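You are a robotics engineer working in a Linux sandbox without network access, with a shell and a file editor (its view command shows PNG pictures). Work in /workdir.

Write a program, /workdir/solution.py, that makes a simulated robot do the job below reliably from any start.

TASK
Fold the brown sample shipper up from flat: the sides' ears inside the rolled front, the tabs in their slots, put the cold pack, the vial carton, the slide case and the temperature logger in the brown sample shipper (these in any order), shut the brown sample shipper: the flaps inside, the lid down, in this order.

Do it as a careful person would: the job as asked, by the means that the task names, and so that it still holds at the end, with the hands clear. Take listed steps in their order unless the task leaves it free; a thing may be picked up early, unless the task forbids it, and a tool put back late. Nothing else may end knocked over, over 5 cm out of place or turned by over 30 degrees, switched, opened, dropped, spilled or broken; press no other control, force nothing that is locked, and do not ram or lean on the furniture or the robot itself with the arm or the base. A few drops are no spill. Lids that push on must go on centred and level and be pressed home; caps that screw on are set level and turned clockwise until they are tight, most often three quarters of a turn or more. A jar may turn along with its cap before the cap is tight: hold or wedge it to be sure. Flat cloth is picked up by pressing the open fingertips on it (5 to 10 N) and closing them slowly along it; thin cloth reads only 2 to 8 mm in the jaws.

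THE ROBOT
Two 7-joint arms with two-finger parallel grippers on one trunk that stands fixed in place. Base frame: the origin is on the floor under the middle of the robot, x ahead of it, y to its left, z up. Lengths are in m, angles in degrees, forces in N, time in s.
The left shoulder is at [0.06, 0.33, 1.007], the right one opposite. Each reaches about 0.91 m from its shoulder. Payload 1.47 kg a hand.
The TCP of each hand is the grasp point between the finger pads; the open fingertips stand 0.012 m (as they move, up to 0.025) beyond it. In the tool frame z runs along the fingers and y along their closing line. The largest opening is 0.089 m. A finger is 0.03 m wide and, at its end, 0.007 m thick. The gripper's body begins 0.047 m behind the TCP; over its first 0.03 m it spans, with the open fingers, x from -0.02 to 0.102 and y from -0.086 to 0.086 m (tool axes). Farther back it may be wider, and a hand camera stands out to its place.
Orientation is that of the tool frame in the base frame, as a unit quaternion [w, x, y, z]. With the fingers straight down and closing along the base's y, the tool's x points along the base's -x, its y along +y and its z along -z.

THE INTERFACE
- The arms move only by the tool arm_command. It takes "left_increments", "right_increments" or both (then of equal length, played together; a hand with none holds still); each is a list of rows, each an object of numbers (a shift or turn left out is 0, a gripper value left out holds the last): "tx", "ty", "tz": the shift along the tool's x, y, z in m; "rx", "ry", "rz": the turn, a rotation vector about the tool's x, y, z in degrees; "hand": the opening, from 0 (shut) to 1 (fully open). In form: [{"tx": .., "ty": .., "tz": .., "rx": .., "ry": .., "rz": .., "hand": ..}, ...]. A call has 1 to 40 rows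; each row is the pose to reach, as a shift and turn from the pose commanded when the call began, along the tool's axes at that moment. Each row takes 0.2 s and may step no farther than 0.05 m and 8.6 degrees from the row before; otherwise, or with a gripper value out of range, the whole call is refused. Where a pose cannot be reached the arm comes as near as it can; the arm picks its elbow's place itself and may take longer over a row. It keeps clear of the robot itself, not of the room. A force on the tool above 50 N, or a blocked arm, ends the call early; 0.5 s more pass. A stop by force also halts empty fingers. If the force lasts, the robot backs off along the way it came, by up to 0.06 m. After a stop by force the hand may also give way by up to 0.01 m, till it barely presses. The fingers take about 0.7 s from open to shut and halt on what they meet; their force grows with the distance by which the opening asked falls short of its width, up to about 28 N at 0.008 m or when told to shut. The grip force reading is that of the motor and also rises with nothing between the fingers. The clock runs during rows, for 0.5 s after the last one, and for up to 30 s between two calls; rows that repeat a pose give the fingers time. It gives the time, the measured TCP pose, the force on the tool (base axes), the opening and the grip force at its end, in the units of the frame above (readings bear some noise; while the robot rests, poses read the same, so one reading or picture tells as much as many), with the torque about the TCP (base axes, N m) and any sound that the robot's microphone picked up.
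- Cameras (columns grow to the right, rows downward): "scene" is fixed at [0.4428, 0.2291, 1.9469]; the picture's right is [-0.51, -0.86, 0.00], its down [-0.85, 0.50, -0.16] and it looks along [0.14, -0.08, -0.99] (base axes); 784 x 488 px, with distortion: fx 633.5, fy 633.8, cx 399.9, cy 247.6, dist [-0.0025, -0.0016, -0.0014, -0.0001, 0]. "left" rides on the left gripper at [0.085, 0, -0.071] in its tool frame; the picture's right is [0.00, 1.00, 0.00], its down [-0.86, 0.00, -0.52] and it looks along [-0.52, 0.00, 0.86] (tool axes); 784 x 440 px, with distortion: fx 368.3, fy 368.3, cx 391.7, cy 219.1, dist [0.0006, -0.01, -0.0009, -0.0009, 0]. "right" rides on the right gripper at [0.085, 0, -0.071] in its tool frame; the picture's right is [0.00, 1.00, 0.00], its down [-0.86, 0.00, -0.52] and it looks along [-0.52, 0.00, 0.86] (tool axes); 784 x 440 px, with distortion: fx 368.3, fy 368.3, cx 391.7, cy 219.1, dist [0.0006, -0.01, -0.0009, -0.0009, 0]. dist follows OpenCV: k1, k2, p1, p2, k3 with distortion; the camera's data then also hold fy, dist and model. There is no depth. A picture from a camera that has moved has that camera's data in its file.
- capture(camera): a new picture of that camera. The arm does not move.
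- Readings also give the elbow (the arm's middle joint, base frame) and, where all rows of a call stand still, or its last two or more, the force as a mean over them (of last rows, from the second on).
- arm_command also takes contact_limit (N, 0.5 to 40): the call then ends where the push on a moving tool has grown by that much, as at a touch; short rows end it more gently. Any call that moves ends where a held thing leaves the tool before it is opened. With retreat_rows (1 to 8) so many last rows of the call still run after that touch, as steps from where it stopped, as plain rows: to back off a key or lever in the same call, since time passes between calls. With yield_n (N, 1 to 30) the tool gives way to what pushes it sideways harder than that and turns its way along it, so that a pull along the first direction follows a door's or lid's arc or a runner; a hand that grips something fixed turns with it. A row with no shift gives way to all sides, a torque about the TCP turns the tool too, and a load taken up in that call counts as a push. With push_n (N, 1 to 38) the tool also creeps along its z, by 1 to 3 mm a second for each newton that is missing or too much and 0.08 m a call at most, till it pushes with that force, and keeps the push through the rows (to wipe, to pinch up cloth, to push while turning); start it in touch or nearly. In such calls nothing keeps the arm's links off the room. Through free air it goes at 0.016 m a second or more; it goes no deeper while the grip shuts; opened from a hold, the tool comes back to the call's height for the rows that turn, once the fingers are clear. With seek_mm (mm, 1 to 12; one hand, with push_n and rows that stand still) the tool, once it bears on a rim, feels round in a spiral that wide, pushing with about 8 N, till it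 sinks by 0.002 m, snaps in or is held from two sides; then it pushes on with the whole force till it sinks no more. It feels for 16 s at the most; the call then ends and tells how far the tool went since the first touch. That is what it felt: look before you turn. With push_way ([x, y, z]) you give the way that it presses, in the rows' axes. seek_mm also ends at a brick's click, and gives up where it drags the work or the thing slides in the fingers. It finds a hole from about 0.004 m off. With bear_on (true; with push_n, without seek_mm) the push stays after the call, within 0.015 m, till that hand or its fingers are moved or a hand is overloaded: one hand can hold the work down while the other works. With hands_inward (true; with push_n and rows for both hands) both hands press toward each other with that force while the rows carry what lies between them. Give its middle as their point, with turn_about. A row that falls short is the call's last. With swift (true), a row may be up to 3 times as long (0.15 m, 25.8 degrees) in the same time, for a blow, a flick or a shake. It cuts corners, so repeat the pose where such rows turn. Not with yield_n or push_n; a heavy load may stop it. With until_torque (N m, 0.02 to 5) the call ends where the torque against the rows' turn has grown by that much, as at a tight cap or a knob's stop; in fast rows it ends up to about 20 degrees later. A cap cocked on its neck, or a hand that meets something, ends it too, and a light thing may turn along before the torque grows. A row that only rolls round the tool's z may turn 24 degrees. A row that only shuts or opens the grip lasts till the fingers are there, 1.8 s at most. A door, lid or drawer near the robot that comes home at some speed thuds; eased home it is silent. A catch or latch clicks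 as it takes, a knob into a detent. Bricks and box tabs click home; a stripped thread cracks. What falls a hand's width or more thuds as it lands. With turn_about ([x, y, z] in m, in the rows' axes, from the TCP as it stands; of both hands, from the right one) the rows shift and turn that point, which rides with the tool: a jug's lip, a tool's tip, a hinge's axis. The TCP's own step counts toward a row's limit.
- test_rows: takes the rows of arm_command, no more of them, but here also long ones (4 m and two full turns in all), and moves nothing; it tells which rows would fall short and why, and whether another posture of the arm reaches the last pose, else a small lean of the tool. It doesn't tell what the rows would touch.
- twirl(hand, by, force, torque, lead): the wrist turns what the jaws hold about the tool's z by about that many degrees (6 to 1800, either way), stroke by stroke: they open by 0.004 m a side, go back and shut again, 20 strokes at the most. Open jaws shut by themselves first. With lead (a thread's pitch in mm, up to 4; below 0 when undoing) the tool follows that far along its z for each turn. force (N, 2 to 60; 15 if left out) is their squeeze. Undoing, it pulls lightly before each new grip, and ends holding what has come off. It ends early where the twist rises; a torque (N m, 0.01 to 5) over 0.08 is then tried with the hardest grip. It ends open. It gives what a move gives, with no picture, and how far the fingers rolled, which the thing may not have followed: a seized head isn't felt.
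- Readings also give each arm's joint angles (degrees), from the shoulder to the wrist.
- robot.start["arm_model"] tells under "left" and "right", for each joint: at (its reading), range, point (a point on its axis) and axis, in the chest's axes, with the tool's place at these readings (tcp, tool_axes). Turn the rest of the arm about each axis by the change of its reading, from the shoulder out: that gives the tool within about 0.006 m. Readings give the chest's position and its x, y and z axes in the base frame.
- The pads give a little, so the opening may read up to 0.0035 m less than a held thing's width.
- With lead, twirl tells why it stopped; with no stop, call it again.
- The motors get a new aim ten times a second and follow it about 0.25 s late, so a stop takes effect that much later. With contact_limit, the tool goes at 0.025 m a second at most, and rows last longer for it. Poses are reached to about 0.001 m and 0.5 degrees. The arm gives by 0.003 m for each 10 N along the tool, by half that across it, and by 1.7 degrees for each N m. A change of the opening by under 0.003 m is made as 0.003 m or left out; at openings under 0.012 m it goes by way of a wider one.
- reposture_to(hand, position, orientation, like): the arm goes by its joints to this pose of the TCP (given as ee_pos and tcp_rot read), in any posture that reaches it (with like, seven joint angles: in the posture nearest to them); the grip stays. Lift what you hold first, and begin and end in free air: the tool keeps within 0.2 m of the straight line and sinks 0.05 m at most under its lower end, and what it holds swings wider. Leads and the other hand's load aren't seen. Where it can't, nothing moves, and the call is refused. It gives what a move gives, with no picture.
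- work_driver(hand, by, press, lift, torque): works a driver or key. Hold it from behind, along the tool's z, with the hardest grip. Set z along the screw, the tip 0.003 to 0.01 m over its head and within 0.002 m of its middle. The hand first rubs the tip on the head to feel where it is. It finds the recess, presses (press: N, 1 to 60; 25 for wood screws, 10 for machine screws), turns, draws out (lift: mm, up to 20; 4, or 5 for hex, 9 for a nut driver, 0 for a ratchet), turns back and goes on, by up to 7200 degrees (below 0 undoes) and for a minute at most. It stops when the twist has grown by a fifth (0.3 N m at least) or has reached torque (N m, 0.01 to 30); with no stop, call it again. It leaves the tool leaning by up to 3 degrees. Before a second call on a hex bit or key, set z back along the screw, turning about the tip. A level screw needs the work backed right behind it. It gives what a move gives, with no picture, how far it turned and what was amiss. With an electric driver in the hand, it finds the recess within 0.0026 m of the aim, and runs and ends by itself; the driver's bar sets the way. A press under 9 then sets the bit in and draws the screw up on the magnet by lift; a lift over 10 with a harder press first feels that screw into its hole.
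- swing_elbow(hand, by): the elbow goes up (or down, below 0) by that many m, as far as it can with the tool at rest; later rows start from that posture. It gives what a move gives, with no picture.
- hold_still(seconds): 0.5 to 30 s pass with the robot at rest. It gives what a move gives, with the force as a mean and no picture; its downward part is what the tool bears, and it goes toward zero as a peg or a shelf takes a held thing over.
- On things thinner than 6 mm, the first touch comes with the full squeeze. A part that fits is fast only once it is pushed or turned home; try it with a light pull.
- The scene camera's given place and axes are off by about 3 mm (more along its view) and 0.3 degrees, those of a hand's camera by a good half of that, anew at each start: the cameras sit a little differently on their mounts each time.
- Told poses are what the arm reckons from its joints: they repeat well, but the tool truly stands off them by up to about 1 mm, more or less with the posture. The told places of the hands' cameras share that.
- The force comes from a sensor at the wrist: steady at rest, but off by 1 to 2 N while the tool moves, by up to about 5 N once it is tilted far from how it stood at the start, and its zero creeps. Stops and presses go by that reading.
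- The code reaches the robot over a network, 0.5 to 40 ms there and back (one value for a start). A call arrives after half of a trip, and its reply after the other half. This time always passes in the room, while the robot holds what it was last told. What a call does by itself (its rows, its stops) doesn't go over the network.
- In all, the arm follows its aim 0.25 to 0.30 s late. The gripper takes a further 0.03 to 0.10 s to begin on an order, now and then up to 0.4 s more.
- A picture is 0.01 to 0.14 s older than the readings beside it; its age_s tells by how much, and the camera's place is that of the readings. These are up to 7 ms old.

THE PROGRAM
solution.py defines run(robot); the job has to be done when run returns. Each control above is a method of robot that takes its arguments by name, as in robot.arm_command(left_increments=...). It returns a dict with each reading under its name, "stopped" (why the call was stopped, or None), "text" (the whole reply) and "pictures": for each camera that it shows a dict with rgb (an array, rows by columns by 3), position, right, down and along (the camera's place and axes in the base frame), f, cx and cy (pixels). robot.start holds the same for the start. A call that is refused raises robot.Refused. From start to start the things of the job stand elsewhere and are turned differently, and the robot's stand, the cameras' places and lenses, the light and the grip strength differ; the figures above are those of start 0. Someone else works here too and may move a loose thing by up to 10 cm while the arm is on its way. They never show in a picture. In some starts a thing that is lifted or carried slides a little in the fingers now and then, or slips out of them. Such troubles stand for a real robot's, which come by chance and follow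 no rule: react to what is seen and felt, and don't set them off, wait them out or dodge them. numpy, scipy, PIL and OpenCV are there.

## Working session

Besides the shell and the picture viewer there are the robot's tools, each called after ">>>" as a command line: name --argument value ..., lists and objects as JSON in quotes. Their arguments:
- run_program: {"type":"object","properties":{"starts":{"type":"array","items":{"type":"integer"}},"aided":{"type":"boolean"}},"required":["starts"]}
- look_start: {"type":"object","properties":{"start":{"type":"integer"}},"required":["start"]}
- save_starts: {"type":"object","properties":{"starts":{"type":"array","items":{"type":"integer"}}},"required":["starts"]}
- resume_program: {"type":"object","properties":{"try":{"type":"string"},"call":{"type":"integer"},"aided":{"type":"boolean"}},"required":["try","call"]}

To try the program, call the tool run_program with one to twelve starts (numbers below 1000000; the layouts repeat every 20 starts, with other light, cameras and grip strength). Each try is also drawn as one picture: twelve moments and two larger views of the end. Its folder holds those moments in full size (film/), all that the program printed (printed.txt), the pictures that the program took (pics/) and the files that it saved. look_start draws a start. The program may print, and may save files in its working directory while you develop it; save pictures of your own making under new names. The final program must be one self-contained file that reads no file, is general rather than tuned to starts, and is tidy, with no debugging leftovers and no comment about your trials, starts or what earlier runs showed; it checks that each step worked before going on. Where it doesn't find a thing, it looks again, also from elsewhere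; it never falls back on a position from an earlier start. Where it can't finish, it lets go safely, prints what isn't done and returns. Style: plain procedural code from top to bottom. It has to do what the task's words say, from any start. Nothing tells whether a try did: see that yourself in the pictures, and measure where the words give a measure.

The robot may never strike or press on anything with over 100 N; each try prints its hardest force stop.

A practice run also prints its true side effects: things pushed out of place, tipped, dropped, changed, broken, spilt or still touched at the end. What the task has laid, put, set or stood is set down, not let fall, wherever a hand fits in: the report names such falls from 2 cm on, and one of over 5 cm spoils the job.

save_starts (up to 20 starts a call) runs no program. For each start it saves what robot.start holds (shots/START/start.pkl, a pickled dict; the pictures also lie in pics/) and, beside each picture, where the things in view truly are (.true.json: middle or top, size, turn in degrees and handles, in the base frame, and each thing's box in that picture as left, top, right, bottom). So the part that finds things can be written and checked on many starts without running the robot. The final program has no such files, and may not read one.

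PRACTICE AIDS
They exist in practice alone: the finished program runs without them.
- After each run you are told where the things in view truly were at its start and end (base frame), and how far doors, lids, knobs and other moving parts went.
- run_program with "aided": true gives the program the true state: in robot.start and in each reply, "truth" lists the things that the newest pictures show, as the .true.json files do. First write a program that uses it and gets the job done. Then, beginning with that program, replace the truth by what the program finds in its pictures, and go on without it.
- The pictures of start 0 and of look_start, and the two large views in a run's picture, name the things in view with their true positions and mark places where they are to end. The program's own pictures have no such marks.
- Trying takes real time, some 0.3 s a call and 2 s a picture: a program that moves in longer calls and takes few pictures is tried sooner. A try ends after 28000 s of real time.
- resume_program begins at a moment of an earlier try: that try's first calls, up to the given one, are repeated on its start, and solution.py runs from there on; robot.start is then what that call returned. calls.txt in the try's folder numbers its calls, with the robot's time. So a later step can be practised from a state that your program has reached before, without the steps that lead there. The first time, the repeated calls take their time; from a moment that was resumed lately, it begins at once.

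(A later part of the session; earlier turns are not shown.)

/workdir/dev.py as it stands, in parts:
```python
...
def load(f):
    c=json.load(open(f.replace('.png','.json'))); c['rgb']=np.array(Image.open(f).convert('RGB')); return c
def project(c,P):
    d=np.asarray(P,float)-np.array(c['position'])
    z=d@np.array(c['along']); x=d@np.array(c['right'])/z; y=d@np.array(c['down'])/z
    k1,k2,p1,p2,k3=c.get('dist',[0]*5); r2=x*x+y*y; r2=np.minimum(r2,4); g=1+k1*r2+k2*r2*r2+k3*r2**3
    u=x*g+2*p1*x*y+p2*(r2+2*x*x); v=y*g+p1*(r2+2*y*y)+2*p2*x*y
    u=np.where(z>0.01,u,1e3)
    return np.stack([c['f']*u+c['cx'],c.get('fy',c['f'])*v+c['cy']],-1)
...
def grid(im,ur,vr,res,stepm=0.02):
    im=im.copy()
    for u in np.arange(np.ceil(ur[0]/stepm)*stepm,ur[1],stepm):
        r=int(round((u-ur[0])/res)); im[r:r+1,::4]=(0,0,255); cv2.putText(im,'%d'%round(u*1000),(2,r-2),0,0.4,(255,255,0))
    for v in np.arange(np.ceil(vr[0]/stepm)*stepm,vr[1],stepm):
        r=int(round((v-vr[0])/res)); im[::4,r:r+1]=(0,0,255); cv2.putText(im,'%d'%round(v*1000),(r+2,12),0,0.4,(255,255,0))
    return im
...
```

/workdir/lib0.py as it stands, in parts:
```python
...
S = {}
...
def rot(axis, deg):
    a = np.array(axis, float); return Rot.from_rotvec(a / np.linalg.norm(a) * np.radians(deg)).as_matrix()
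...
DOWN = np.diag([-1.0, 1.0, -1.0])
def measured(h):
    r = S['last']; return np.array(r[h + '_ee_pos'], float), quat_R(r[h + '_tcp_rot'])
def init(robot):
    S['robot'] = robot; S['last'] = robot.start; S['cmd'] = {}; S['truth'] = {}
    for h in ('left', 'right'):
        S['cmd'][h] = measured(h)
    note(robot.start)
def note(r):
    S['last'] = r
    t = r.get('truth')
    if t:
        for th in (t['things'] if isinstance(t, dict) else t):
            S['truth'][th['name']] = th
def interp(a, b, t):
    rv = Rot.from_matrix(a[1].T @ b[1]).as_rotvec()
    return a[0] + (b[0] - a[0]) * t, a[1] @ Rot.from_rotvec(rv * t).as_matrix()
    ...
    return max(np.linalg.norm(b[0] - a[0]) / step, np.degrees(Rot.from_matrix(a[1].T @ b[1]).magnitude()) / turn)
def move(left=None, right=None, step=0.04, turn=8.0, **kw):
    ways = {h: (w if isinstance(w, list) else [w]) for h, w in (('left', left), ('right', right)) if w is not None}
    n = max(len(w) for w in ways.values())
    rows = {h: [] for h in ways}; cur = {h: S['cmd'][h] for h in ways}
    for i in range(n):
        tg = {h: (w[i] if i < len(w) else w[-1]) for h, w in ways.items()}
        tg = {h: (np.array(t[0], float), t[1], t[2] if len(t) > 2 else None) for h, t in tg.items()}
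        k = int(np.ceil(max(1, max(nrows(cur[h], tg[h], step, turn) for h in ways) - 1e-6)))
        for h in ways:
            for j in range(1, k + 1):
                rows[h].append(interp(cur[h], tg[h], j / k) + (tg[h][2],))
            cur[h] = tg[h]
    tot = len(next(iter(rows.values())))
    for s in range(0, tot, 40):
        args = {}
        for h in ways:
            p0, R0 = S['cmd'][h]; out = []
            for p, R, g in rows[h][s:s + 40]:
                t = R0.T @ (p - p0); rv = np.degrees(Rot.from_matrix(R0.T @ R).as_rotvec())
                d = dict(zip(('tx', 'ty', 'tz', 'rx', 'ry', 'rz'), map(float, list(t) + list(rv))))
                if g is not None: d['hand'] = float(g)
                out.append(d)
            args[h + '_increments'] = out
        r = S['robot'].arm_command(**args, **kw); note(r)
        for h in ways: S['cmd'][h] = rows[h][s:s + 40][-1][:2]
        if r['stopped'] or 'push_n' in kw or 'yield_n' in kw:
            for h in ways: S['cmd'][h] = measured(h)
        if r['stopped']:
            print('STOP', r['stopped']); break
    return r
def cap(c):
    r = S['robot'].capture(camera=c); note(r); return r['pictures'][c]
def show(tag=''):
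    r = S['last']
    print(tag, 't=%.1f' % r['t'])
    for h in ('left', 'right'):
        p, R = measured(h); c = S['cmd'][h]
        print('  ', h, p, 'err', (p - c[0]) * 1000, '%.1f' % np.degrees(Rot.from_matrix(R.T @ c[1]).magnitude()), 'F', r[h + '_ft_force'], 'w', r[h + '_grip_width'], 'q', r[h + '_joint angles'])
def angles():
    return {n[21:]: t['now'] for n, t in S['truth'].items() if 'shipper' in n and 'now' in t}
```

View /workdir/v/a.png

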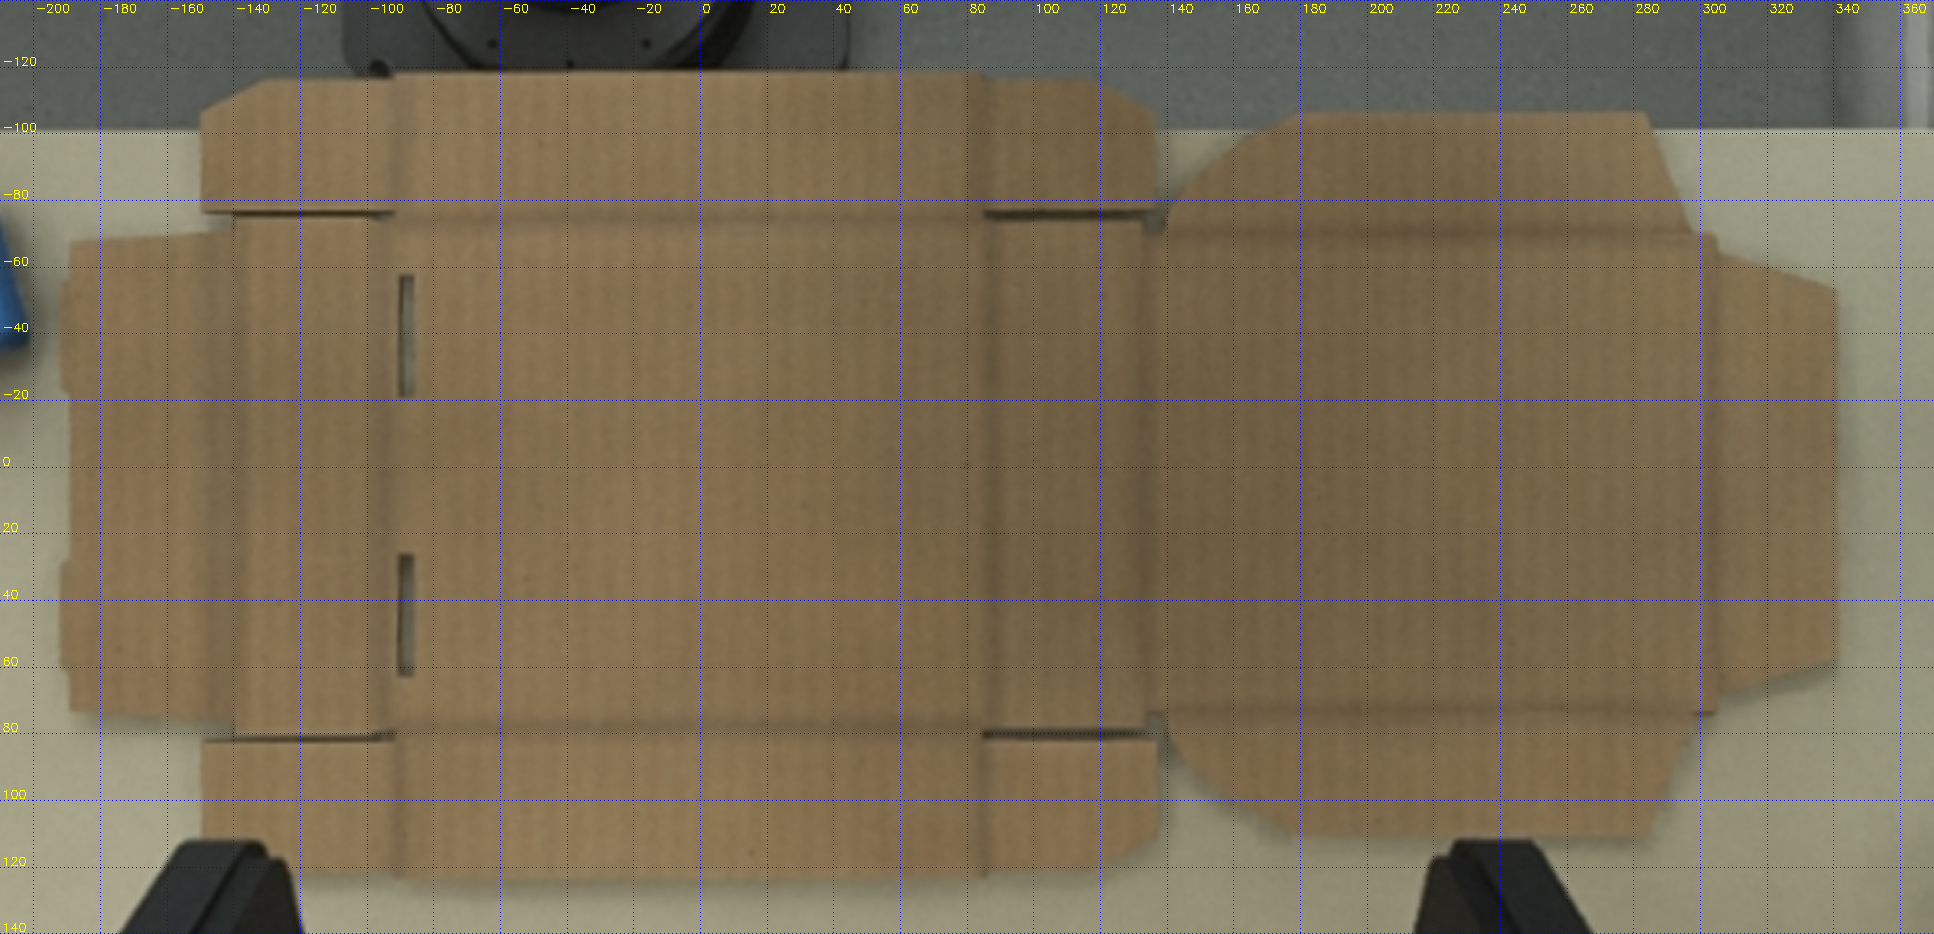

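View /workdir/v/b.png

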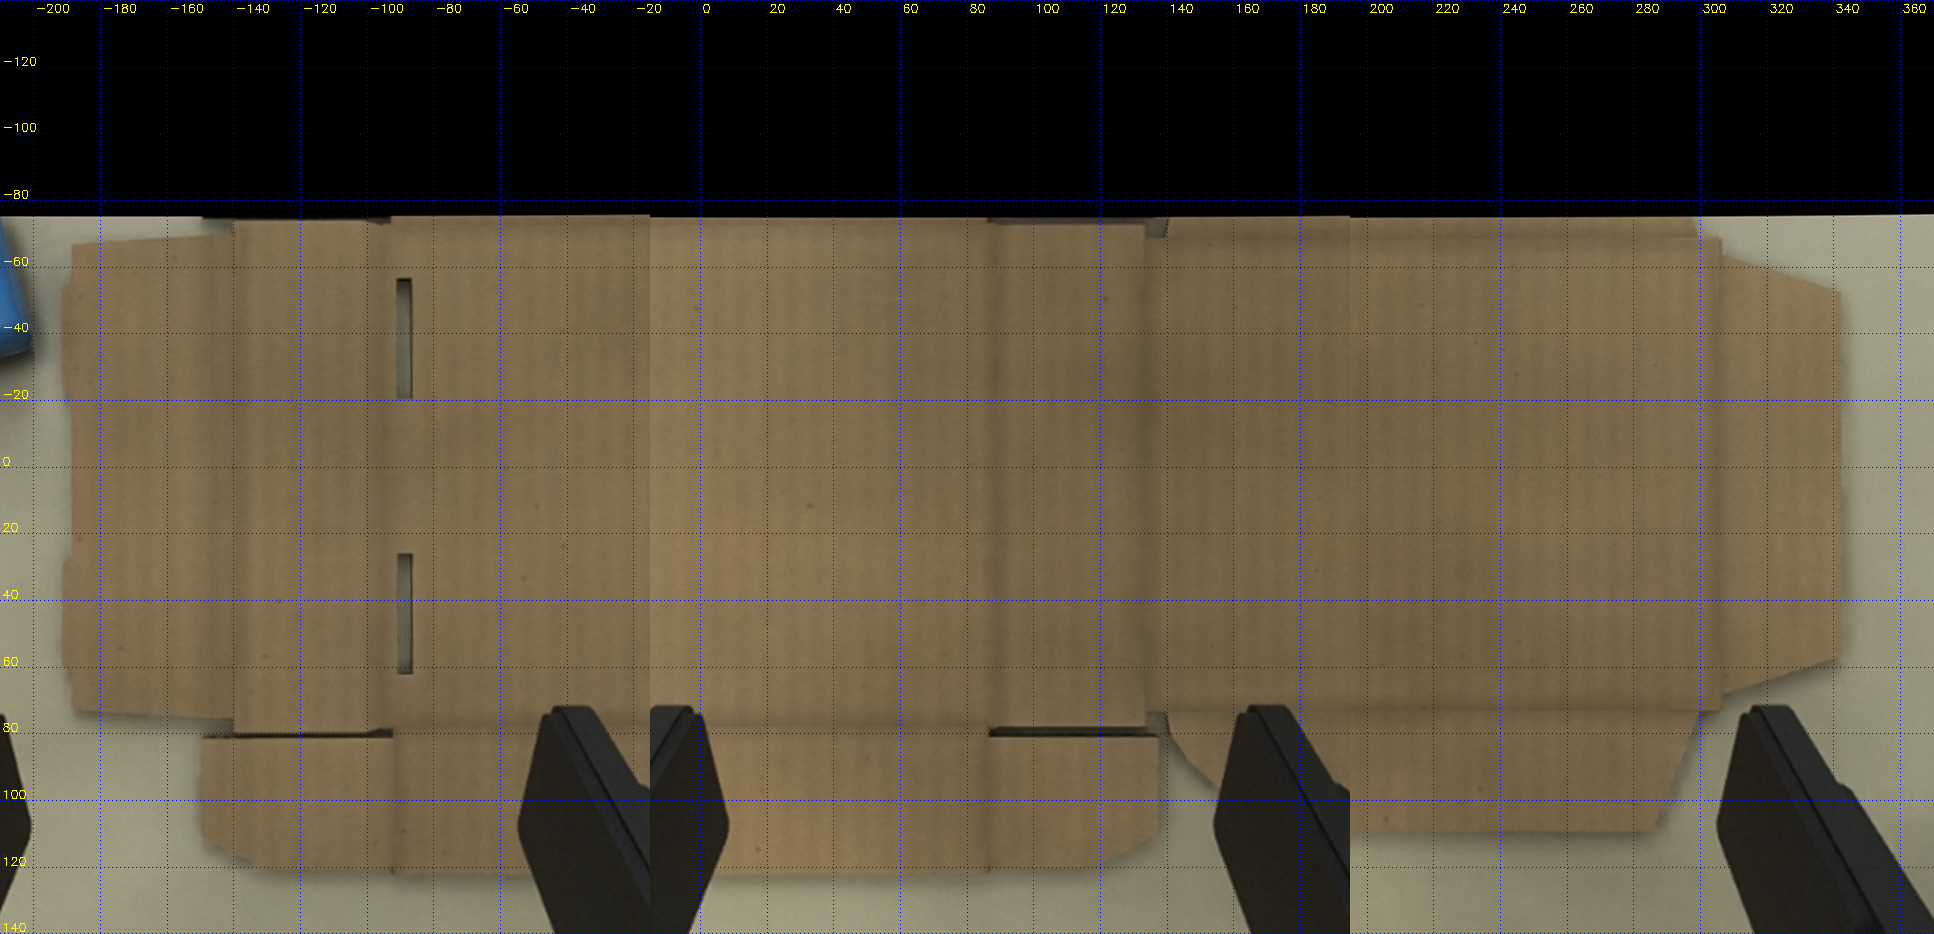

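```bash
cd /workdir; python3 -c "
from dev import *
P='runs/002_start19/pics/'
c=load(P+'008_left.png')
c.update(position=[0.085,0,-0.071],right=[0,1,0],down=[-0.8554,0,-0.518],along=[-0.518,0,0.8554])
res=0.0002
x=np.arange(-0.04,0.04,res); z=np.arange(-0.06,0.03,res)
Zz,Xx=np.meshgrid(z,x,indexing='ij'); o=[]
for y in (-0.0444,0.0444):
    px=project(c,np.stack([Xx,np.full(Xx.shape,y),Zz],-1)).astype(np.float32)
    im=cv2.remap(c['rgb'],px[...,0],px[...,1],cv2.INTER_CUBIC)
    im=(255*(im/255.)**0.5).astype(np.uint8)
    o.append(grid(im,(-0.06,0.03),(-0.04,0.04),res,0.01))
a=np.array(Image.open(P+'017_right.png').convert('RGB').crop((400,230,580,440)).resize((386,450),Image.BICUBIC))
b=np.array(Image.open(P+'014_right.png').convert('RGB').crop((390,230,570,440)).resize((386,450),Image.BICUBIC))
o+= [(255*(a/255.)**0.5).astype(np.uint8),(255*(b/255.)**0.5).astype(np.uint8)]
Image.fromarray(np.hstack([i[:450] for i in o])).save('v/a.png')
"
```

```text
(no output)
```

View /workdir/v/a.png

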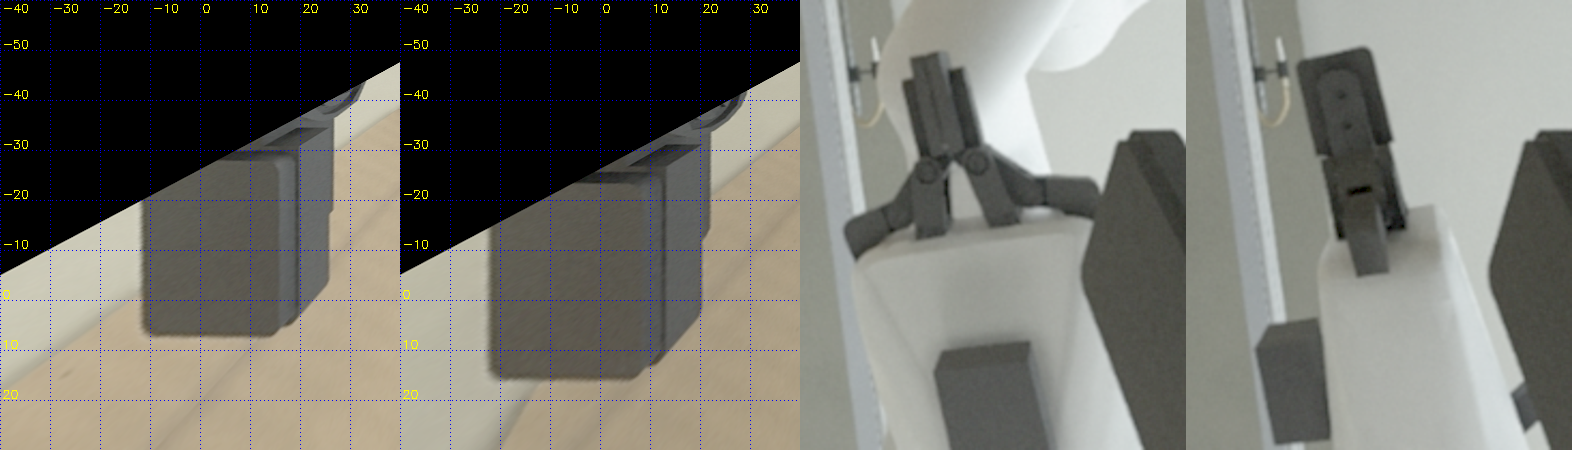

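```bash
cd /workdir; python3 - <<'E'
s=open('lib0.py').read()
s=s.replace("""def note(r):
    S['last'] = r
""","""def note(r):
    if 'left_ee_pos' in r: S['last'] = r
""")
s=s.replace("""        if r['stopped'] or 'push_n' in kw or 'yield_n' in kw:
            for h in ways: S['cmd'][h] = measured(h)
""","""        short = [k + ': ' + str(r[k]) for k in r if 'out of reach' in k]
        if short: print('SHORT', short)
        if r['stopped'] or short or 'push_n' in kw or 'yield_n' in kw:
            for h in ways: S['cmd'][h] = measured(h)
""")
s+='''
def tool(zdir, xdir):
    z = np.array(zdir, float); z /= np.linalg.norm(z)
    x = np.array(xdir, float); x = x - z * (x @ z); x /= np.linalg.norm(x)
    return np.column_stack([x, np.cross(z, x), z])
def at(point, R, local=(0, 0, 0.025), grip=None):
    return (np.array(point, float) - R @ np.array(local, float), R, grip)
def F(h): return np.array(S['last'][h + '_ft_force'])
def boxtruth():
    t = S['truth']['brown sample shipper']; return t['centre'], t['yaw'], t['tilt']
'''
open('lib0.py','w').write(s)
E
cat > e2.py <<'E'
def run(robot):
    init(robot)
    c = np.array(S['truth']['brown sample shipper']['centre']); c[2] = 0.85
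    B = lambda u, v, w: c + np.array([u, v, w]) / 1000
    # right holds the base, leaning to the right
    Rr = tool([0, 0.6, -0.8], [0, -1, 0])
    Rr = tool([0, 0.6, -0.8], [1, 0, 0])
    Rl = tool([0, -0.3, -1], [0, 1, 0])
    move(left=at(B(-130, 100, 200), Rl, grip=0)); show()
    move(right=at(B(40, -60, 150), Rr, grip=0)); show()
    move(right=at(B(40, -60, 20), Rr, grip=0)); show()
    r = move(right=at(B(40, -60, -5), Rr, grip=0), contact_limit=8); show('hold'); print(r['text'])
    move(left=at(B(-140, 60, 30), Rl, grip=0)); show()
    move(left=at(B(-135, 60, -5), Rl, grip=0)); show()
    print(angles(), boxtruth())
    # press on the edge and rise
    r = move(left=at(B(-120, 60, -5), Rl, grip=0), contact_limit=2); show('edge'); print(angles(), boxtruth())
    p0 = S['cmd']['left'][0] + Rl @ [0, 0, 0.025]; print((p0 - c) * 1000)
    for a in (10, 20, 30, 45):
        u = -76.5 - 51.5 * np.cos(np.radians(a)) * 0.97; w = 51.5 * np.sin(np.radians(a)) - 5
        if a > 25: w -= 8
        move(left=at(B(u, 60, w), Rl, grip=0), step=0.004); print(a, F('left'), F('right'), angles(), boxtruth())
    cap('left'); cap('scene')
    for u, w in ((-110, 20), (-135, 20), (-84, 25), (-135, 20), (-70, 25), (-135, 20), (-55, 20), (-135, 20), (-45,12), (-135, 20)):
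        move(left=at(B(u, 60, w), Rl, grip=0), step=0.01); r = robot.hold_still(seconds=1); note(r)
        print(u, w, F('left'), F('right'), angles(), boxtruth())
    r = robot.hold_still(seconds=20); note(r); print(angles())
    cap('left'); cap('scene')
E
cat lib0.py e2.py > solution.py
```

```text
(no output)
```

>>> run_program --starts '[19]' --aided true

```text
start 19: the program crashed; ended at 11 s after 9 calls; force stops 0; side effects: none; picture: runs/003_start19/film.png
truly, at the start (base frame, m): brown sample shipper middle [0.465, 0.198, 0.851], turned 0.0 degrees; cold pack middle [0.414, -0.04, 0.858], turned -74.0 degrees; brown sample shipper inside top [0.465, 0.2, 0.853], turned 0.0 degrees; vial carton middle [0.506, -0.083, 0.861], turned -88.0 degrees; slide case middle [0.571, -0.143, 0.858], turned -96.0 degrees; temperature logger middle [0.645, -0.132, 0.858], turned -81.0 degrees; brown sample shipper left side middle [0.366, 0.198, 0.851], turned to -0.0 degrees (shut 90.0, open 0.0); brown sample shipper inner wall middle [0.465, 0.033, 0.851], turned to 0.0 degrees (shut 90.0, open 0.0); brown sample shipper left front ear middle [0.366, 0.081, 0.851], turned to -0.0 degrees (shut 90.0, open 0.0); brown sample shipper wall top middle [0.465, 0.058, 0.851], turned to 0.0 degrees (shut 90.0, open 0.0); brown sample shipper left back ear middle [0.366, 0.312, 0.851], turned to 0.0 degrees (shut 90.0, open 0.0); brown sample shipper front wall middle [0.465, 0.084, 0.851], turned to -0.0 degrees (shut 90.0, open 0.0); brown sample shipper back wall middle [0.465, 0.313, 0.851], turned to -0.0 degrees (shut 90.0, open 0.0); brown sample shipper right side middle [0.564, 0.198, 0.851], turned to 0.0 degrees (shut 90.0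, open 0.0); brown sample shipper right front ear middle [0.564, 0.082, 0.851], turned to -0.0 degrees (shut 90.0, open 0.0); brown sample shipper left lid wing middle [0.375, 0.424, 0.851], turned to 0.0 degrees (shut 90.0, open 0.0)
truly, at the end (base frame, m): brown sample shipper middle [0.465, 0.198, 0.851], turned 0.0 degrees; cold pack middle [0.414, -0.04, 0.858], turned -74.0 degrees; brown sample shipper inside top [0.465, 0.2, 0.853], turned 0.0 degrees; vial carton middle [0.506, -0.083, 0.861], turned -88.0 degrees; slide case middle [0.571, -0.143, 0.858], turned -96.0 degrees; temperature logger middle [0.645, -0.132, 0.858], turned -81.0 degrees; brown sample shipper left back ear middle [0.366, 0.312, 0.851], turned to 0.0 degrees (shut 90.0, open 0.0); brown sample shipper left side middle [0.366, 0.198, 0.851], turned to -0.0 degrees (shut 90.0, open 0.0); brown sample shipper inner wall middle [0.465, 0.033, 0.851], turned to 0.0 degrees (shut 90.0, open 0.0); brown sample shipper wall top middle [0.465, 0.058, 0.851], turned to 0.0 degrees (shut 90.0, open 0.0); brown sample shipper back wall middle [0.465, 0.313, 0.851], turned to -0.0 degrees (shut 90.0, open 0.0); brown sample shipper left lid wing middle [0.375, 0.424, 0.851], turned to 0.0 degrees (shut 90.0, open 0.0); brown sample shipper front wall middle [0.465, 0.084, 0.851], turned to -0.0 degrees (shut 90.0, open 0.0); brown sample shipper left front ear middle [0.366, 0.081, 0.851], turned to -0.0 degrees (shut 90.0, open 0.0); brown sample shipper lid middle [0.465, 0.422, 0.851], turned to 0.0 degrees (shut 90.0, open 0.0); brown sample shipper right front ear middle [0.564, 0.082, 0.851], turned to -0.0 degrees (shut 90.0, open 0.0)
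truly, parts that move: brown sample shipper left side turns from 90 (shut) to 0 (open) degrees: -0 at the start, -0 to -0 on the way, -0 at the end; brown sample shipper inner wall turns from 90 (shut) to 0 (open) degrees: 0 at the start, 0 to 0 on the way, 0 at the end; brown sample shipper left front ear turns from 90 (shut) to 0 (open) degrees: -0 at the start, -0 to -0 on the way, -0 at the end; brown sample shipper wall top turns from 90 (shut) to 0 (open) degrees: 0 at the start, 0 to 0 on the way, 0 at the end; brown sample shipper left back ear turns from 90 (shut) to 0 (open) degrees: 0 at the start, 0 to 0 on the way, 0 at the end; brown sample shipper front wall turns from 90 (shut) to 0 (open) degrees: -0 at the start, -0 to -0 on the way, -0 at the end; brown sample shipper back wall turns from 90 (shut) to 0 (open) degrees: -0 at the start, -0 to -0 on the way, -0 at the end; brown sample shipper right side turns from 90 (shut) to 0 (open) degrees: 0 at the start, 0 to 0 on the way, 0 at the end
 117.5, -85.2, 104.8, -175.5]
SHORT ['left hand out of reach, approached as far as the arm can: row 1 (row 1: joint 2, 7 at its end (1 is at the shoulder); short by 0.037 m and 0.0 degrees)']
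 t=9.2
   left [0.3334 0.2991 1.0525] err [0. 0. 0.] 0.0 F [-0.5, -0.2, 0.4] w 0.0 q [140.6, -115.6, -14.3, 127.7, -53.9, 146.8, -175.3]
   right [ 0.4362 -0.006   1.0734] err [ 0.3 -0.9 -0.4] 0.0 F [0.5, -0.2, -0.3] w 0.0 q [151.1, -84.3, -50.7, 117.6, -85.1, 104.8, -175.5]
{'left side': -0.0, 'inner wall': 0.0, 'left front ear': -0.0, 'wall top': 0.0, 'left back ear': 0.0, 'front wall': -0.0, 'back wall': -0.0, 'right side': 0.0, 'right front ear': -0.0, 'left lid wing': 0.0, 'lid': 0.0, 'right back ear': 0.0, 'right lid wing': 0.0} ([0.465, 0.198, 0.851], 0.0, 0)
SHORT ['left hand out of reach, approached as far as the arm can: row 1 (row 1: joint 2, 7 at its end (1 is at the shoulder); short by 0.037 m and 0.0 degrees)']
edge t=10.0
   left [0.3333 0.2993 1.0515] err [0. 0. 0.] 0.0 F [-0.7, -0.1, 0.6] w 0.0 q [140.6, -115.8, -14.3, 127.8, -54.0, 146.8, -175.3]
   right [ 0.4362 -0.0059  1.0734] err [ 0.3 -0.8 -0.4] 0.0 F [0.4, -0.3, -0.3] w 0.0 q [151.1, -84.3, -50.7, 117.6, -85.1, 104.8, -175.5]
{'left side': -0.0, 'inner wall': 0.0, 'left front ear': -0.0, 'wall top': 0.0, 'left back ear': 0.0, 'front wall': -0.0, 'back wall': -0.0, 'right side': 0.0, 'right front ear': -0.0, 'left lid wing': 0.0, 'lid': 0.0, 'right back ear': 0.0, 'right lid wing': 0.0} ([0.465, 0.198, 0.851], 0.0, 0)
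[-131.7      94.1163  177.5543]
SHORT ['left hand out of reach, approached as far as the arm can: row 2 (row 2: joint 2, 7 at its end (1 is at the shoulder); short by 0.006 m and 0.0 degrees)']
Traceback (most recent call last):
  File "solution.py", line 103, in run
    move(left=at(B(u, 60, w), Rl, grip=0), step=0.004); print(a, F('left'), F('right'), angles(), boxtruth())
    ~~~~^^^^^^^^^^^^^^^^^^^^^^^^^^^^^^^^^^^^^^^^^^^^^^
  File "solution.py", line 53, in move
    r = S['robot'].arm_command(**args, **kw); note(r)
Refused: row 1 steps farther than a row can; nothing moved
```

```bash
cd /workdir; python3 - <<'E'
s=open('lib0.py').read()
a=s.index('def interp'); b=s.index('def move')
s=s[:a]+'''def split(h, R):
    z = R[:, 2]; ax = np.cross(-Z, z); n = np.linalg.norm(ax)
    sw = ax / n * np.arctan2(n, -z[2]) if n > 1e-9 else np.zeros(3)
    x = Rot.from_rotvec(-sw).apply(R[:, 0]); yaw = np.degrees(np.arctan2(-x[1], -x[0]))
    yaw = (yaw + 40) % 360 - 40 if h == 'left' else 40 - (40 - yaw) % 360
    return sw, yaw
def interp(h, a, b, t):
    (s0, y0), (s1, y1) = split(h, a[1]), split(h, b[1])
    R = Rot.from_rotvec(s0 + (s1 - s0) * t).as_matrix() @ rot(Z, y0 + (y1 - y0) * t) @ DOWN
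    return a[0] + (b[0] - a[0]) * t, R
def nrows(h, a, b, step, turn):
    Rs = [interp(h, a, b, t)[1] for t in np.linspace(0, 1, 9)]
    ang = max(np.degrees(Rot.from_matrix(p.T @ q).magnitude()) for p, q in zip(Rs, Rs[1:])) * 8
    return max(np.linalg.norm(b[0] - a[0]) / step, ang / turn)
'''+s[b:]
s=s.replace("nrows(cur[h]","nrows(h, cur[h]").replace("interp(cur[h]","interp(h, cur[h]")
s=s.replace("""            print('STOP', r['stopped']); break
""","""            print('STOP', r['stopped']); break
        if short: break
""")
open('lib0.py','w').write(s)
E
cat lib0.py e2.py > solution.py
```

```text
(no output)
```

>>> run_program --starts '[19]' --aided true

```text
start 19: the program ran to its end; ended at 79 s after 36 calls; force stops 0; side effects: shipper is still touched; picture: runs/004_start19/film.png
truly, at the start (base frame, m): brown sample shipper middle [0.465, 0.198, 0.851], turned 0.0 degrees; cold pack middle [0.414, -0.04, 0.858], turned -74.0 degrees; brown sample shipper inside top [0.465, 0.2, 0.853], turned 0.0 degrees; vial carton middle [0.506, -0.083, 0.861], turned -88.0 degrees; slide case middle [0.571, -0.143, 0.858], turned -96.0 degrees; temperature logger middle [0.645, -0.132, 0.858], turned -81.0 degrees; brown sample shipper left side middle [0.366, 0.198, 0.851], turned to -0.0 degrees (shut 90.0, open 0.0); brown sample shipper inner wall middle [0.465, 0.033, 0.851], turned to 0.0 degrees (shut 90.0, open 0.0); brown sample shipper left front ear middle [0.366, 0.081, 0.851], turned to -0.0 degrees (shut 90.0, open 0.0); brown sample shipper wall top middle [0.465, 0.058, 0.851], turned to 0.0 degrees (shut 90.0, open 0.0); brown sample shipper left back ear middle [0.366, 0.312, 0.851], turned to 0.0 degrees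 (shut 90.0, open 0.0); brown sample shipper front wall middle [0.465, 0.084, 0.851], turned to -0.0 degrees (shut 90.0, open 0.0); brown sample shipper back wall middle [0.465, 0.313, 0.851], turned to -0.0 degrees (shut 90.0, open 0.0); brown sample shipper right side middle [0.564, 0.198, 0.851], turned to 0.0 degrees (shut 90.0, open 0.0); brown sample shipper right front ear middle [0.564, 0.082, 0.851], turned to -0.0 degrees (shut 90.0, open 0.0); brown sample shipper left lid wing middle [0.375, 0.424, 0.851], turned to 0.0 degrees (shut 90.0, open 0.0)
truly, at the end (base frame, m): brown sample shipper middle [0.47, 0.199, 0.851], turned -1.0 degrees; cold pack middle [0.414, -0.04, 0.858], turned -74.0 degrees; brown sample shipper inside top [0.47, 0.201, 0.853], turned -1.0 degrees; vial carton middle [0.506, -0.083, 0.861], turned -88.0 degrees; slide case middle [0.571, -0.143, 0.858], turned -96.0 degrees; temperature logger middle [0.645, -0.132, 0.858], turned -81.0 degrees; brown sample shipper front wall middle [0.468, 0.085, 0.852], turned to 0.0 degrees (shut 90.0, open 0.0); brown sample shipper right front ear middle [0.567, 0.081, 0.852], turned to 0.0 degrees (shut 90.0, open 0.0); brown sample shipper left back ear middle [0.373, 0.314, 0.852], turned to 0.0 degrees (shut 90.0, open 0.0); brown sample shipper wall top middle [0.468, 0.059, 0.852], turned to -0.0 degrees (shut 90.0, open 0.0); brown sample shipper left side middle [0.371, 0.201, 0.852], turned to 0.0 degrees (shut 90.0, open 0.0); brown sample shipper inner wall middle [0.467, 0.033, 0.852], turned to -0.0 degrees (shut 90.0, open 0.0); brown sample shipper right side middle [0.569, 0.197, 0.852], turned to 0.0 degrees (shut 90.0, open 0.0); brown sample shipper left front ear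 middle [0.369, 0.084, 0.852], turned to 0.0 degrees (shut 90.0, open 0.0); brown sample shipper back wall middle [0.472, 0.313, 0.851], turned to 0.0 degrees (shut 90.0, open 0.0); used pipette tip middle [0.667, 0.093, 0.853], turned -160.0 degrees
truly, parts that move: brown sample shipper left side turns from 90 (shut) to 0 (open) degrees: -0 at the start, -0 to -0 on the way, 0 at the end; brown sample shipper inner wall turns from 90 (shut) to 0 (open) degrees: 0 at the start, 0 to 0 on the way, -0 at the end; brown sample shipper left front ear turns from 90 (shut) to 0 (open) degrees: -0 at the start, -0 to -0 on the way, 0 at the end; brown sample shipper wall top turns from 90 (shut) to 0 (open) degrees: 0 at the start, 0 to 0 on the way, -0 at the end; brown sample shipper left back ear turns from 90 (shut) to 0 (open) degrees: 0 at the start, 0 to 0 on the way, 0 at the end; brown sample shipper front wall turns from 90 (shut) to 0 (open) degrees: -0 at the start, -0 to -0 on the way, 0 at the end; brown sample shipper back wall turns from 90 (shut) to 0 (open) degrees: -0 at the start, -0 to -0 on the way, 0 at the end; brown sample shipper right side turns from 90 (shut) to 0 (open) degrees: 0 at the start, 0 to 0 on the way, 0 at the end
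ll top': -0.0, 'left back ear': 0.0, 'front wall': 0.0, 'back wall': -0.0, 'right side': 0.0, 'right front ear': 0.0, 'left lid wing': 0.0, 'lid': 0.0, 'right back ear': 0.0, 'right lid wing': 0.0} ([0.47, 0.199, 0.851], -1.0, 0)
-70 25 [-0.3 -0.2  0.6] [ 0.4  0.  -0.2] {'left side': 0.0, 'inner wall': -0.0, 'left front ear': 0.0, 'wall top': -0.0, 'left back ear': 0.0, 'front wall': 0.0, 'back wall': 0.0, 'right side': 0.0, 'right front ear': 0.0, 'left lid wing': 0.0, 'lid': 0.0, 'right back ear': 0.0, 'right lid wing': 0.0} ([0.47, 0.199, 0.851], -1.0, 0)
-135 20 [-0.4 -0.2  0.5] [ 0.4 -0.1  0.1] {'left side': 0.0, 'inner wall': -0.0, 'left front ear': 0.0, 'wall top': -0.0, 'left back ear': 0.0, 'front wall': 0.0, 'back wall': 0.0, 'right side': 0.0, 'right front ear': 0.0, 'left lid wing': 0.0, 'lid': 0.0, 'right back ear': 0.0, 'right lid wing': 0.0} ([0.47, 0.199, 0.851], -1.0, 0)
-55 20 [-0.2 -0.3  0.6] [0.5 0.  0.2] {'left side': 0.0, 'inner wall': -0.0, 'left front ear': 0.0, 'wall top': -0.0, 'left back ear': 0.0, 'front wall': 0.0, 'back wall': 0.0, 'right side': 0.0, 'right front ear': 0.0, 'left lid wing': 0.0, 'lid': 0.0, 'right back ear': 0.0, 'right lid wing': 0.0} ([0.47, 0.199, 0.851], -1.0, 0)
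-135 20 [-0.5 -0.2  0.7] [ 0.5 -0.1  0.2] {'left side': 0.0, 'inner wall': -0.0, 'left front ear': 0.0, 'wall top': -0.0, 'left back ear': 0.0, 'front wall': 0.0, 'back wall': 0.0, 'right side': 0.0, 'right front ear': 0.0, 'left lid wing': 0.0, 'lid': 0.0, 'right back ear': 0.0, 'right lid wing': 0.0} ([0.47, 0.199, 0.851], -1.0, 0)
-45 12 [-0.8 -0.3  0.7] [0.5 0.  0.2] {'left side': 0.0, 'inner wall': -0.0, 'left front ear': 0.0, 'wall top': -0.0, 'left back ear': 0.0, 'front wall': 0.0, 'back wall': -0.0, 'right side': 0.0, 'right front ear': 0.0, 'left lid wing': 0.0, 'lid': 0.0, 'right back ear': 0.0, 'right lid wing': 0.0} ([0.47, 0.199, 0.851], -1.0, 0)
-135 20 [-0.4 -0.3  0.8] [ 0.4 -0.1  0.3] {'left side': 0.0, 'inner wall': -0.0, 'left front ear': 0.0, 'wall top': -0.0, 'left back ear': 0.0, 'front wall': 0.0, 'back wall': 0.0, 'right side': 0.0, 'right front ear': 0.0, 'left lid wing': 0.0, 'lid': 0.0, 'right back ear': 0.0, 'right lid wing': 0.0} ([0.47, 0.199, 0.851], -1.0, 0)
{'left side': 0.0, 'inner wall': -0.0, 'left front ear': 0.0, 'wall top': -0.0, 'left back ear': 0.0, 'front wall': 0.0, 'back wall': 0.0, 'right side': 0.0, 'right front ear': 0.0, 'left lid wing': 0.0, 'lid': 0.0, 'right back ear': 0.0, 'right lid wing': 0.0}
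```

```bash
cd /workdir; cut -c1-220 runs/004_start19/printed.txt | head -70
```

```text
 t=7.4
   left [0.3353 0.3059 1.0737] err [ 0.3     0.7163 -0.2457] 0.2 F [-0.4, -0.4, 0.6] w 0.0 q [-4.2, -39.3, -3.6, 134.5, 14.4, 87.1, 82.2]
   right [ 0.3699 -0.1289  1.1244] err [ 0.   0.  -0.1] 0.0 F [0.1, 0.3, -0.1] w 0.0888 q [58.6, -21.4, -19.7, 110.8, -7.2, 89.5, -139.9]
 t=12.7
   left [0.3353 0.3058 1.074 ] err [0.3    0.6163 0.0543] 0.2 F [-0.6, -0.1, 0.6] w 0.0 q [-4.1, -39.3, -3.6, 134.4, 14.3, 87.1, 82.1]
   right [0.505  0.1237 1.0207] err [0.  0.7 0.7] 0.1 F [0.4, 0.2, 0.1] w 0.0 q [52.3, 15.7, -16.6, 98.8, 44.7, 50.7, 12.7]
 t=14.1
   left [0.3353 0.3057 1.074 ] err [0.3    0.5163 0.0543] 0.2 F [-0.8, -0.1, 0.5] w 0.0 q [-4.1, -39.3, -3.6, 134.4, 14.3, 87.1, 82.1]
   right [0.5053 0.123  0.891 ] err [ 0.3 -0.   1. ] 0.1 F [0.4, -0.4, 0.3] w 0.0 q [48.8, 24.8, -10.8, 105.7, 57.5, 38.9, -3.1]
STOP stopped in row 1 (right hand): the force on the tool changed by as much as was asked; the commanded pose now lies on the row's line, as far along as the tool got
hold t=15.8
   left [0.3353 0.3058 1.0739] err [ 0.3     0.6163 -0.0457] 0.2 F [-0.7, -0.2, 0.4] w 0.0 q [-4.1, -39.3, -3.6, 134.4, 14.3, 87.1, 82.1]
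   right [0.5064 0.1234 0.875 ] err [0. 0. 0.] 0.0 F [-0.1, -0.6, 1.7] w 0.0 q [48.0, 26.5, -9.7, 105.6, 59.1, 37.7, -5.1]
t: 15.8
left_ee_pos: [0.3353, 0.3058, 1.0739]
left_tcp_rot: [0.103, 0.7, 0.699, -0.104]
left_ft_force: [-0.7, -0.2, 0.4]
left_wrist_torque: [0.02, -0.11, 0.03]
left_grip_width: 0.0
left_gripper_force: 17.4
left_joint angles: [-4.1, -39.3, -3.6, 134.4, 14.3, 87.1, 82.1]
left_elbow: [-0.0852, 0.323, 1.2668]
right_ee_pos: [0.5064, 0.1234, 0.875]
right_tcp_rot: [-0.317, 0.948, 0.0, 0.0]
right_ft_force: [-0.1, -0.6, 1.7]
right_wrist_torque: [0.06, 0.02, 0.01]
right_grip_width: 0.0
right_gripper_force: 19.8
right_joint angles: [48.0, 26.5, -9.7, 105.6, 59.1, 37.7, -5.1]
right_elbow: [0.185, -0.2041, 1.246]
right joints allow a turn about the tool's z of: [180.0, -250.0]
chest position: [-0.0001, 0.0001, 1.0069]
chest axes: [[1.0, 0.0, 0.0], [0.0, 1.0, 0.0], [0.0, 0.0, 1.0]]
stopped in row 1 (right hand): the force on the tool changed by as much as was asked; the commanded pose now lies on the row's line, as far along as the tool got
 t=17.4
   left [0.3243 0.2659 0.9044] err [-0.7     0.7163  0.4543] 0.3 F [-0.5, -0.2, 0.6] w 0.0 q [-1.2, -37.6, 2.7, 161.4, 21.9, 58.1, 78.9]
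   right [0.5056 0.1232 0.8751] err [-0.8 -0.2  0.1] 0.0 F [0.5, -1.1, 2.7] w 0.0 q [48.1, 26.3, -9.7, 105.9, 59.2, 37.5, -5.2]
 t=18.2
   left [0.3301 0.2655 0.8691] err [0.1    0.3163 0.1543] 0.3 F [-0.5, -0.3, -0.2] w 0.0 q [-0.2, -31.4, 2.9, 163.8, 24.3, 49.8, 76.1]
   right [0.5054 0.1232 0.8751] err [-1.  -0.2  0.1] 0.0 F [0.3, -1.2, 2.8] w 0.0 q [48.1, 26.3, -9.7, 105.9, 59.2, 37.6, -5.1]
{'left side': 0.0, 'inner wall': -0.0, 'left front ear': 0.0, 'wall top': -0.0, 'left back ear': 0.0, 'front wall': 0.0, 'back wall': 0.0, 'right side': 0.0, 'right front ear': 0.0, 'left lid wing': -0.0, 'lid': 0.0, 'ri
STOP stopped in row 1 (left hand): the force on the tool changed by as much as was asked; the commanded pose now lies on the row's line, as far along as the tool got
edge t=19.2
   left [0.3309 0.2656 0.8688] err [0. 0. 0.] 0.0 F [-0.7, -0.2, 0.4] w 0.0 q [-0.2, -31.3, 3.0, 163.7, 24.4, 49.5, 76.0]
   right [0.5051 0.1233 0.8754] err [-1.3 -0.1  0.4] 0.0 F [0.1, 0.3, 0.9] w 0.0 q [48.1, 26.3, -9.7, 105.9, 59.1, 37.6, -5.0]
{'left side': 0.0, 'inner wall': -0.0, 'left front ear': 0.0, 'wall top': -0.0, 'left back ear': 0.0, 'front wall': 0.0, 'back wall': -0.0, 'right side': 0.0, 'right front ear': 0.0, 'left lid wing': -0.0, 'lid': 0.0, 'r
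[-134.1      60.4163   -5.1457]
10 [-0.3 -0.1  1.1] [0.1 0.  0.6] {'left side': 0.0, 'inner wall': -0.0, 'left front ear': 0.0, 'wall top': -0.0, 'left back ear': 0.0, 'front wall': 0.0, 'back wall': -0.0, 'right side': 0.0, 'right front ear': 0.0, 'le
20 [-0.3 -0.3  0.7] [-0.1 -0.2  0.8] {'left side': 0.0, 'inner wall': -0.0, 'left front ear': 0.0, 'wall top': -0.0, 'left back ear': 0.0, 'front wall': 0.0, 'back wall': -0.0, 'right side': 0.0, 'right front ear': 0.0, 
30 [-0.6 -0.2  0.8] [0.1 0.  0.4] {'left side': 0.0, 'inner wall': -0.0, 'left front ear': 0.0, 'wall top': -0.0, 'left back ear': 0.0, 'front wall': 0.0, 'back wall': -0.0, 'right side': 0.0, 'right front ear': 0.0, 'le
45 [-0.4 -0.7  0.8] [ 0.1 -0.1  0.3] {'left side': 0.0, 'inner wall': -0.0, 'left front ear': 0.0, 'wall top': -0.0, 'left back ear': 0.0, 'front wall': 0.0, 'back wall': 0.0, 'right side': 0.0, 'right front ear': 0.0, '
-110 20 [-0.4 -0.3  0.6] [0.1 0.  0.3] {'left side': 0.0, 'inner wall': -0.0, 'left front ear': 0.0, 'wall top': -0.0, 'left back ear': 0.0, 'front wall': 0.0, 'back wall': 0.0, 'right side': 0.0, 'right front ear': 0.0,
-135 20 [-0.5 -0.5  0.7] [ 0.  -0.1  0.4] {'left side': 0.0, 'inner wall': -0.0, 'left front ear': 0.0, 'wall top': -0.0, 'left back ear': 0.0, 'front wall': 0.0, 'back wall': 0.0, 'right side': 0.0, 'right front ear': 0
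-84 25 [-0.7 -0.7  0.3] [ 0.2 -0.1  0.4] {'left side': 0.0, 'inner wall': -0.0, 'left front ear': 0.0, 'wall top': -0.0, 'left back ear': 0.0, 'front wall': 0.0, 'back wall': 0.0, 'right side': 0.0, 'right front ear': 0.
-135 20 [ 0.  -0.2  0.9] [ 0.1 -0.2  0. ] {'left side': 0.0, 'inner wall': -0.0, 'left front ear': 0.0, 'wall top': -0.0, 'left back ear': 0.0, 'front wall': 0.0, 'back wall': -0.0, 'right side': 0.0, 'right front ear': 
-70 25 [-0.3 -0.2  0.6] [ 0.4  0.  -0.2] {'left side': 0.0, 'inner wall': -0.0, 'left front ear': 0.0, 'wall top': -0.0, 'left back ear': 0.0, 'front wall': 0.0, 'back wall': 0.0, 'right side': 0.0, 'right front ear': 0.
-135 20 [-0.4 -0.2  0.5] [ 0.4 -0.1  0.1] {'left side': 0.0, 'inner wall': -0.0, 'left front ear': 0.0, 'wall top': -0.0, 'left back ear': 0.0, 'front wall': 0.0, 'back wall': 0.0, 'right side': 0.0, 'right front ear': 0
-55 20 [-0.2 -0.3  0.6] [0.5 0.  0.2] {'left side': 0.0, 'inner wall': -0.0, 'left front ear': 0.0, 'wall top': -0.0, 'left back ear': 0.0, 'front wall': 0.0, 'back wall': 0.0, 'right side': 0.0, 'right front ear': 0.0, 
-135 20 [-0.5 -0.2  0.7] [ 0.5 -0.1  0.2] {'left side': 0.0, 'inner wall': -0.0, 'left front ear': 0.0, 'wall top': -0.0, 'left back ear': 0.0, 'front wall': 0.0, 'back wall': 0.0, 'right side': 0.0, 'right front ear': 0
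-45 12 [-0.8 -0.3  0.7] [0.5 0.  0.2] {'left side': 0.0, 'inner wall': -0.0, 'left front ear': 0.0, 'wall top': -0.0, 'left back ear': 0.0, 'front wall': 0.0, 'back wall': -0.0, 'right side': 0.0, 'right front ear': 0.0,
-135 20 [-0.4 -0.3  0.8] [ 0.4 -0.1  0.3] {'left side': 0.0, 'inner wall': -0.0, 'left front ear': 0.0, 'wall top': -0.0, 'left back ear': 0.0, 'front wall': 0.0, 'back wall': 0.0, 'right side': 0.0, 'right front ear': 0
{'left side': 0.0, 'inner wall': -0.0, 'left front ear': 0.0, 'wall top': -0.0, 'left back ear': 0.0, 'front wall': 0.0, 'back wall': 0.0, 'right side': 0.0, 'right front ear': 0.0, 'left lid wing': 0.0, 'lid': 0.0, 'rig
```

```bash
cd /workdir; cat >> lib0.py <<'E'
SHORT = {'left side':'LS','right side':'RS','left front ear':'LFe','right front ear':'RFe','left back ear':'LBe','right back ear':'RBe','front wall':'FW','wall top':'WT','inner wall':'IW','back wall':'BW','lid':'LID','left lid wing':'LW','right lid wing':'RW','lid flap':'FL'}
def st(tag=''):
    a = angles(); b = boxtruth()
    print(tag, 'FL', F('left'), 'FR', F('right'), ' '.join('%s=%d' % (SHORT[k], a[k]) for k in SHORT if abs(a.get(k, 0)) > 0.5), b)
def bear(h, n):
    R = S['cmd'][h][1]
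    return move(**{h: [S['cmd'][h]] * 3}, push_n=n, push_way=[float(v) for v in R.T @ -Z], bear_on=True)
def wait(s): note(S['robot'].hold_still(seconds=s))
E
cat > e2.py <<'E'
def run(robot):
    init(robot)
    c = np.array(S['truth']['brown sample shipper']['centre']); c[2] = 0.85
    B = lambda u, v, w: c + np.array([u, v, w]) / 1000
    Rr = tool([0, 0.6, -0.8], [1, 0, 0])
    Rl = tool([0, -0.3, -1], [0, 1, 0])
    move(left=at(B(-130, 100, 200), Rl, grip=0))
    move(right=at(B(20, -30, 150), Rr, grip=0))
    move(right=at(B(20, -30, 15), Rr, grip=0))
    r = move(right=at(B(20, -30, -5), Rr, grip=0), contact_limit=4)
    r = bear('right', 15); show('hold'); print(r['text'].splitlines()[-1])
    move(left=at(B(-145, 30, 30), Rl, grip=0))
    move(left=at(B(-140, 30, -5), Rl, grip=0)); st()
    for u in (-136, -135, -134, -133):
        move(left=at(B(u, 30, -5), Rl, grip=0), step=0.002); st(u)
    for a in (5, 10, 20, 30, 45):
        u = -76.5 - 15 - 41.5 * np.cos(np.radians(a)); w = 44.5 * np.sin(np.radians(a)) - 5
        move(left=at(B(u, 30, w), Rl, grip=0), step=0.004); st(a)
    cap('left'); cap('scene')
    for u, w in ((-110, 20), (-145, 20), (-93, 25), (-145, 20), (-80, 25), (-145, 20), (-65, 20), (-145, 20), (-55,12), (-145, 20)):
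        move(left=at(B(u, 30, w), Rl, grip=0), step=0.01); wait(1)
        st((u, w))
    wait(20); st()
    cap('left'); cap('scene')
E
cat lib0.py e2.py > solution.py
```

```text
(no output)
```

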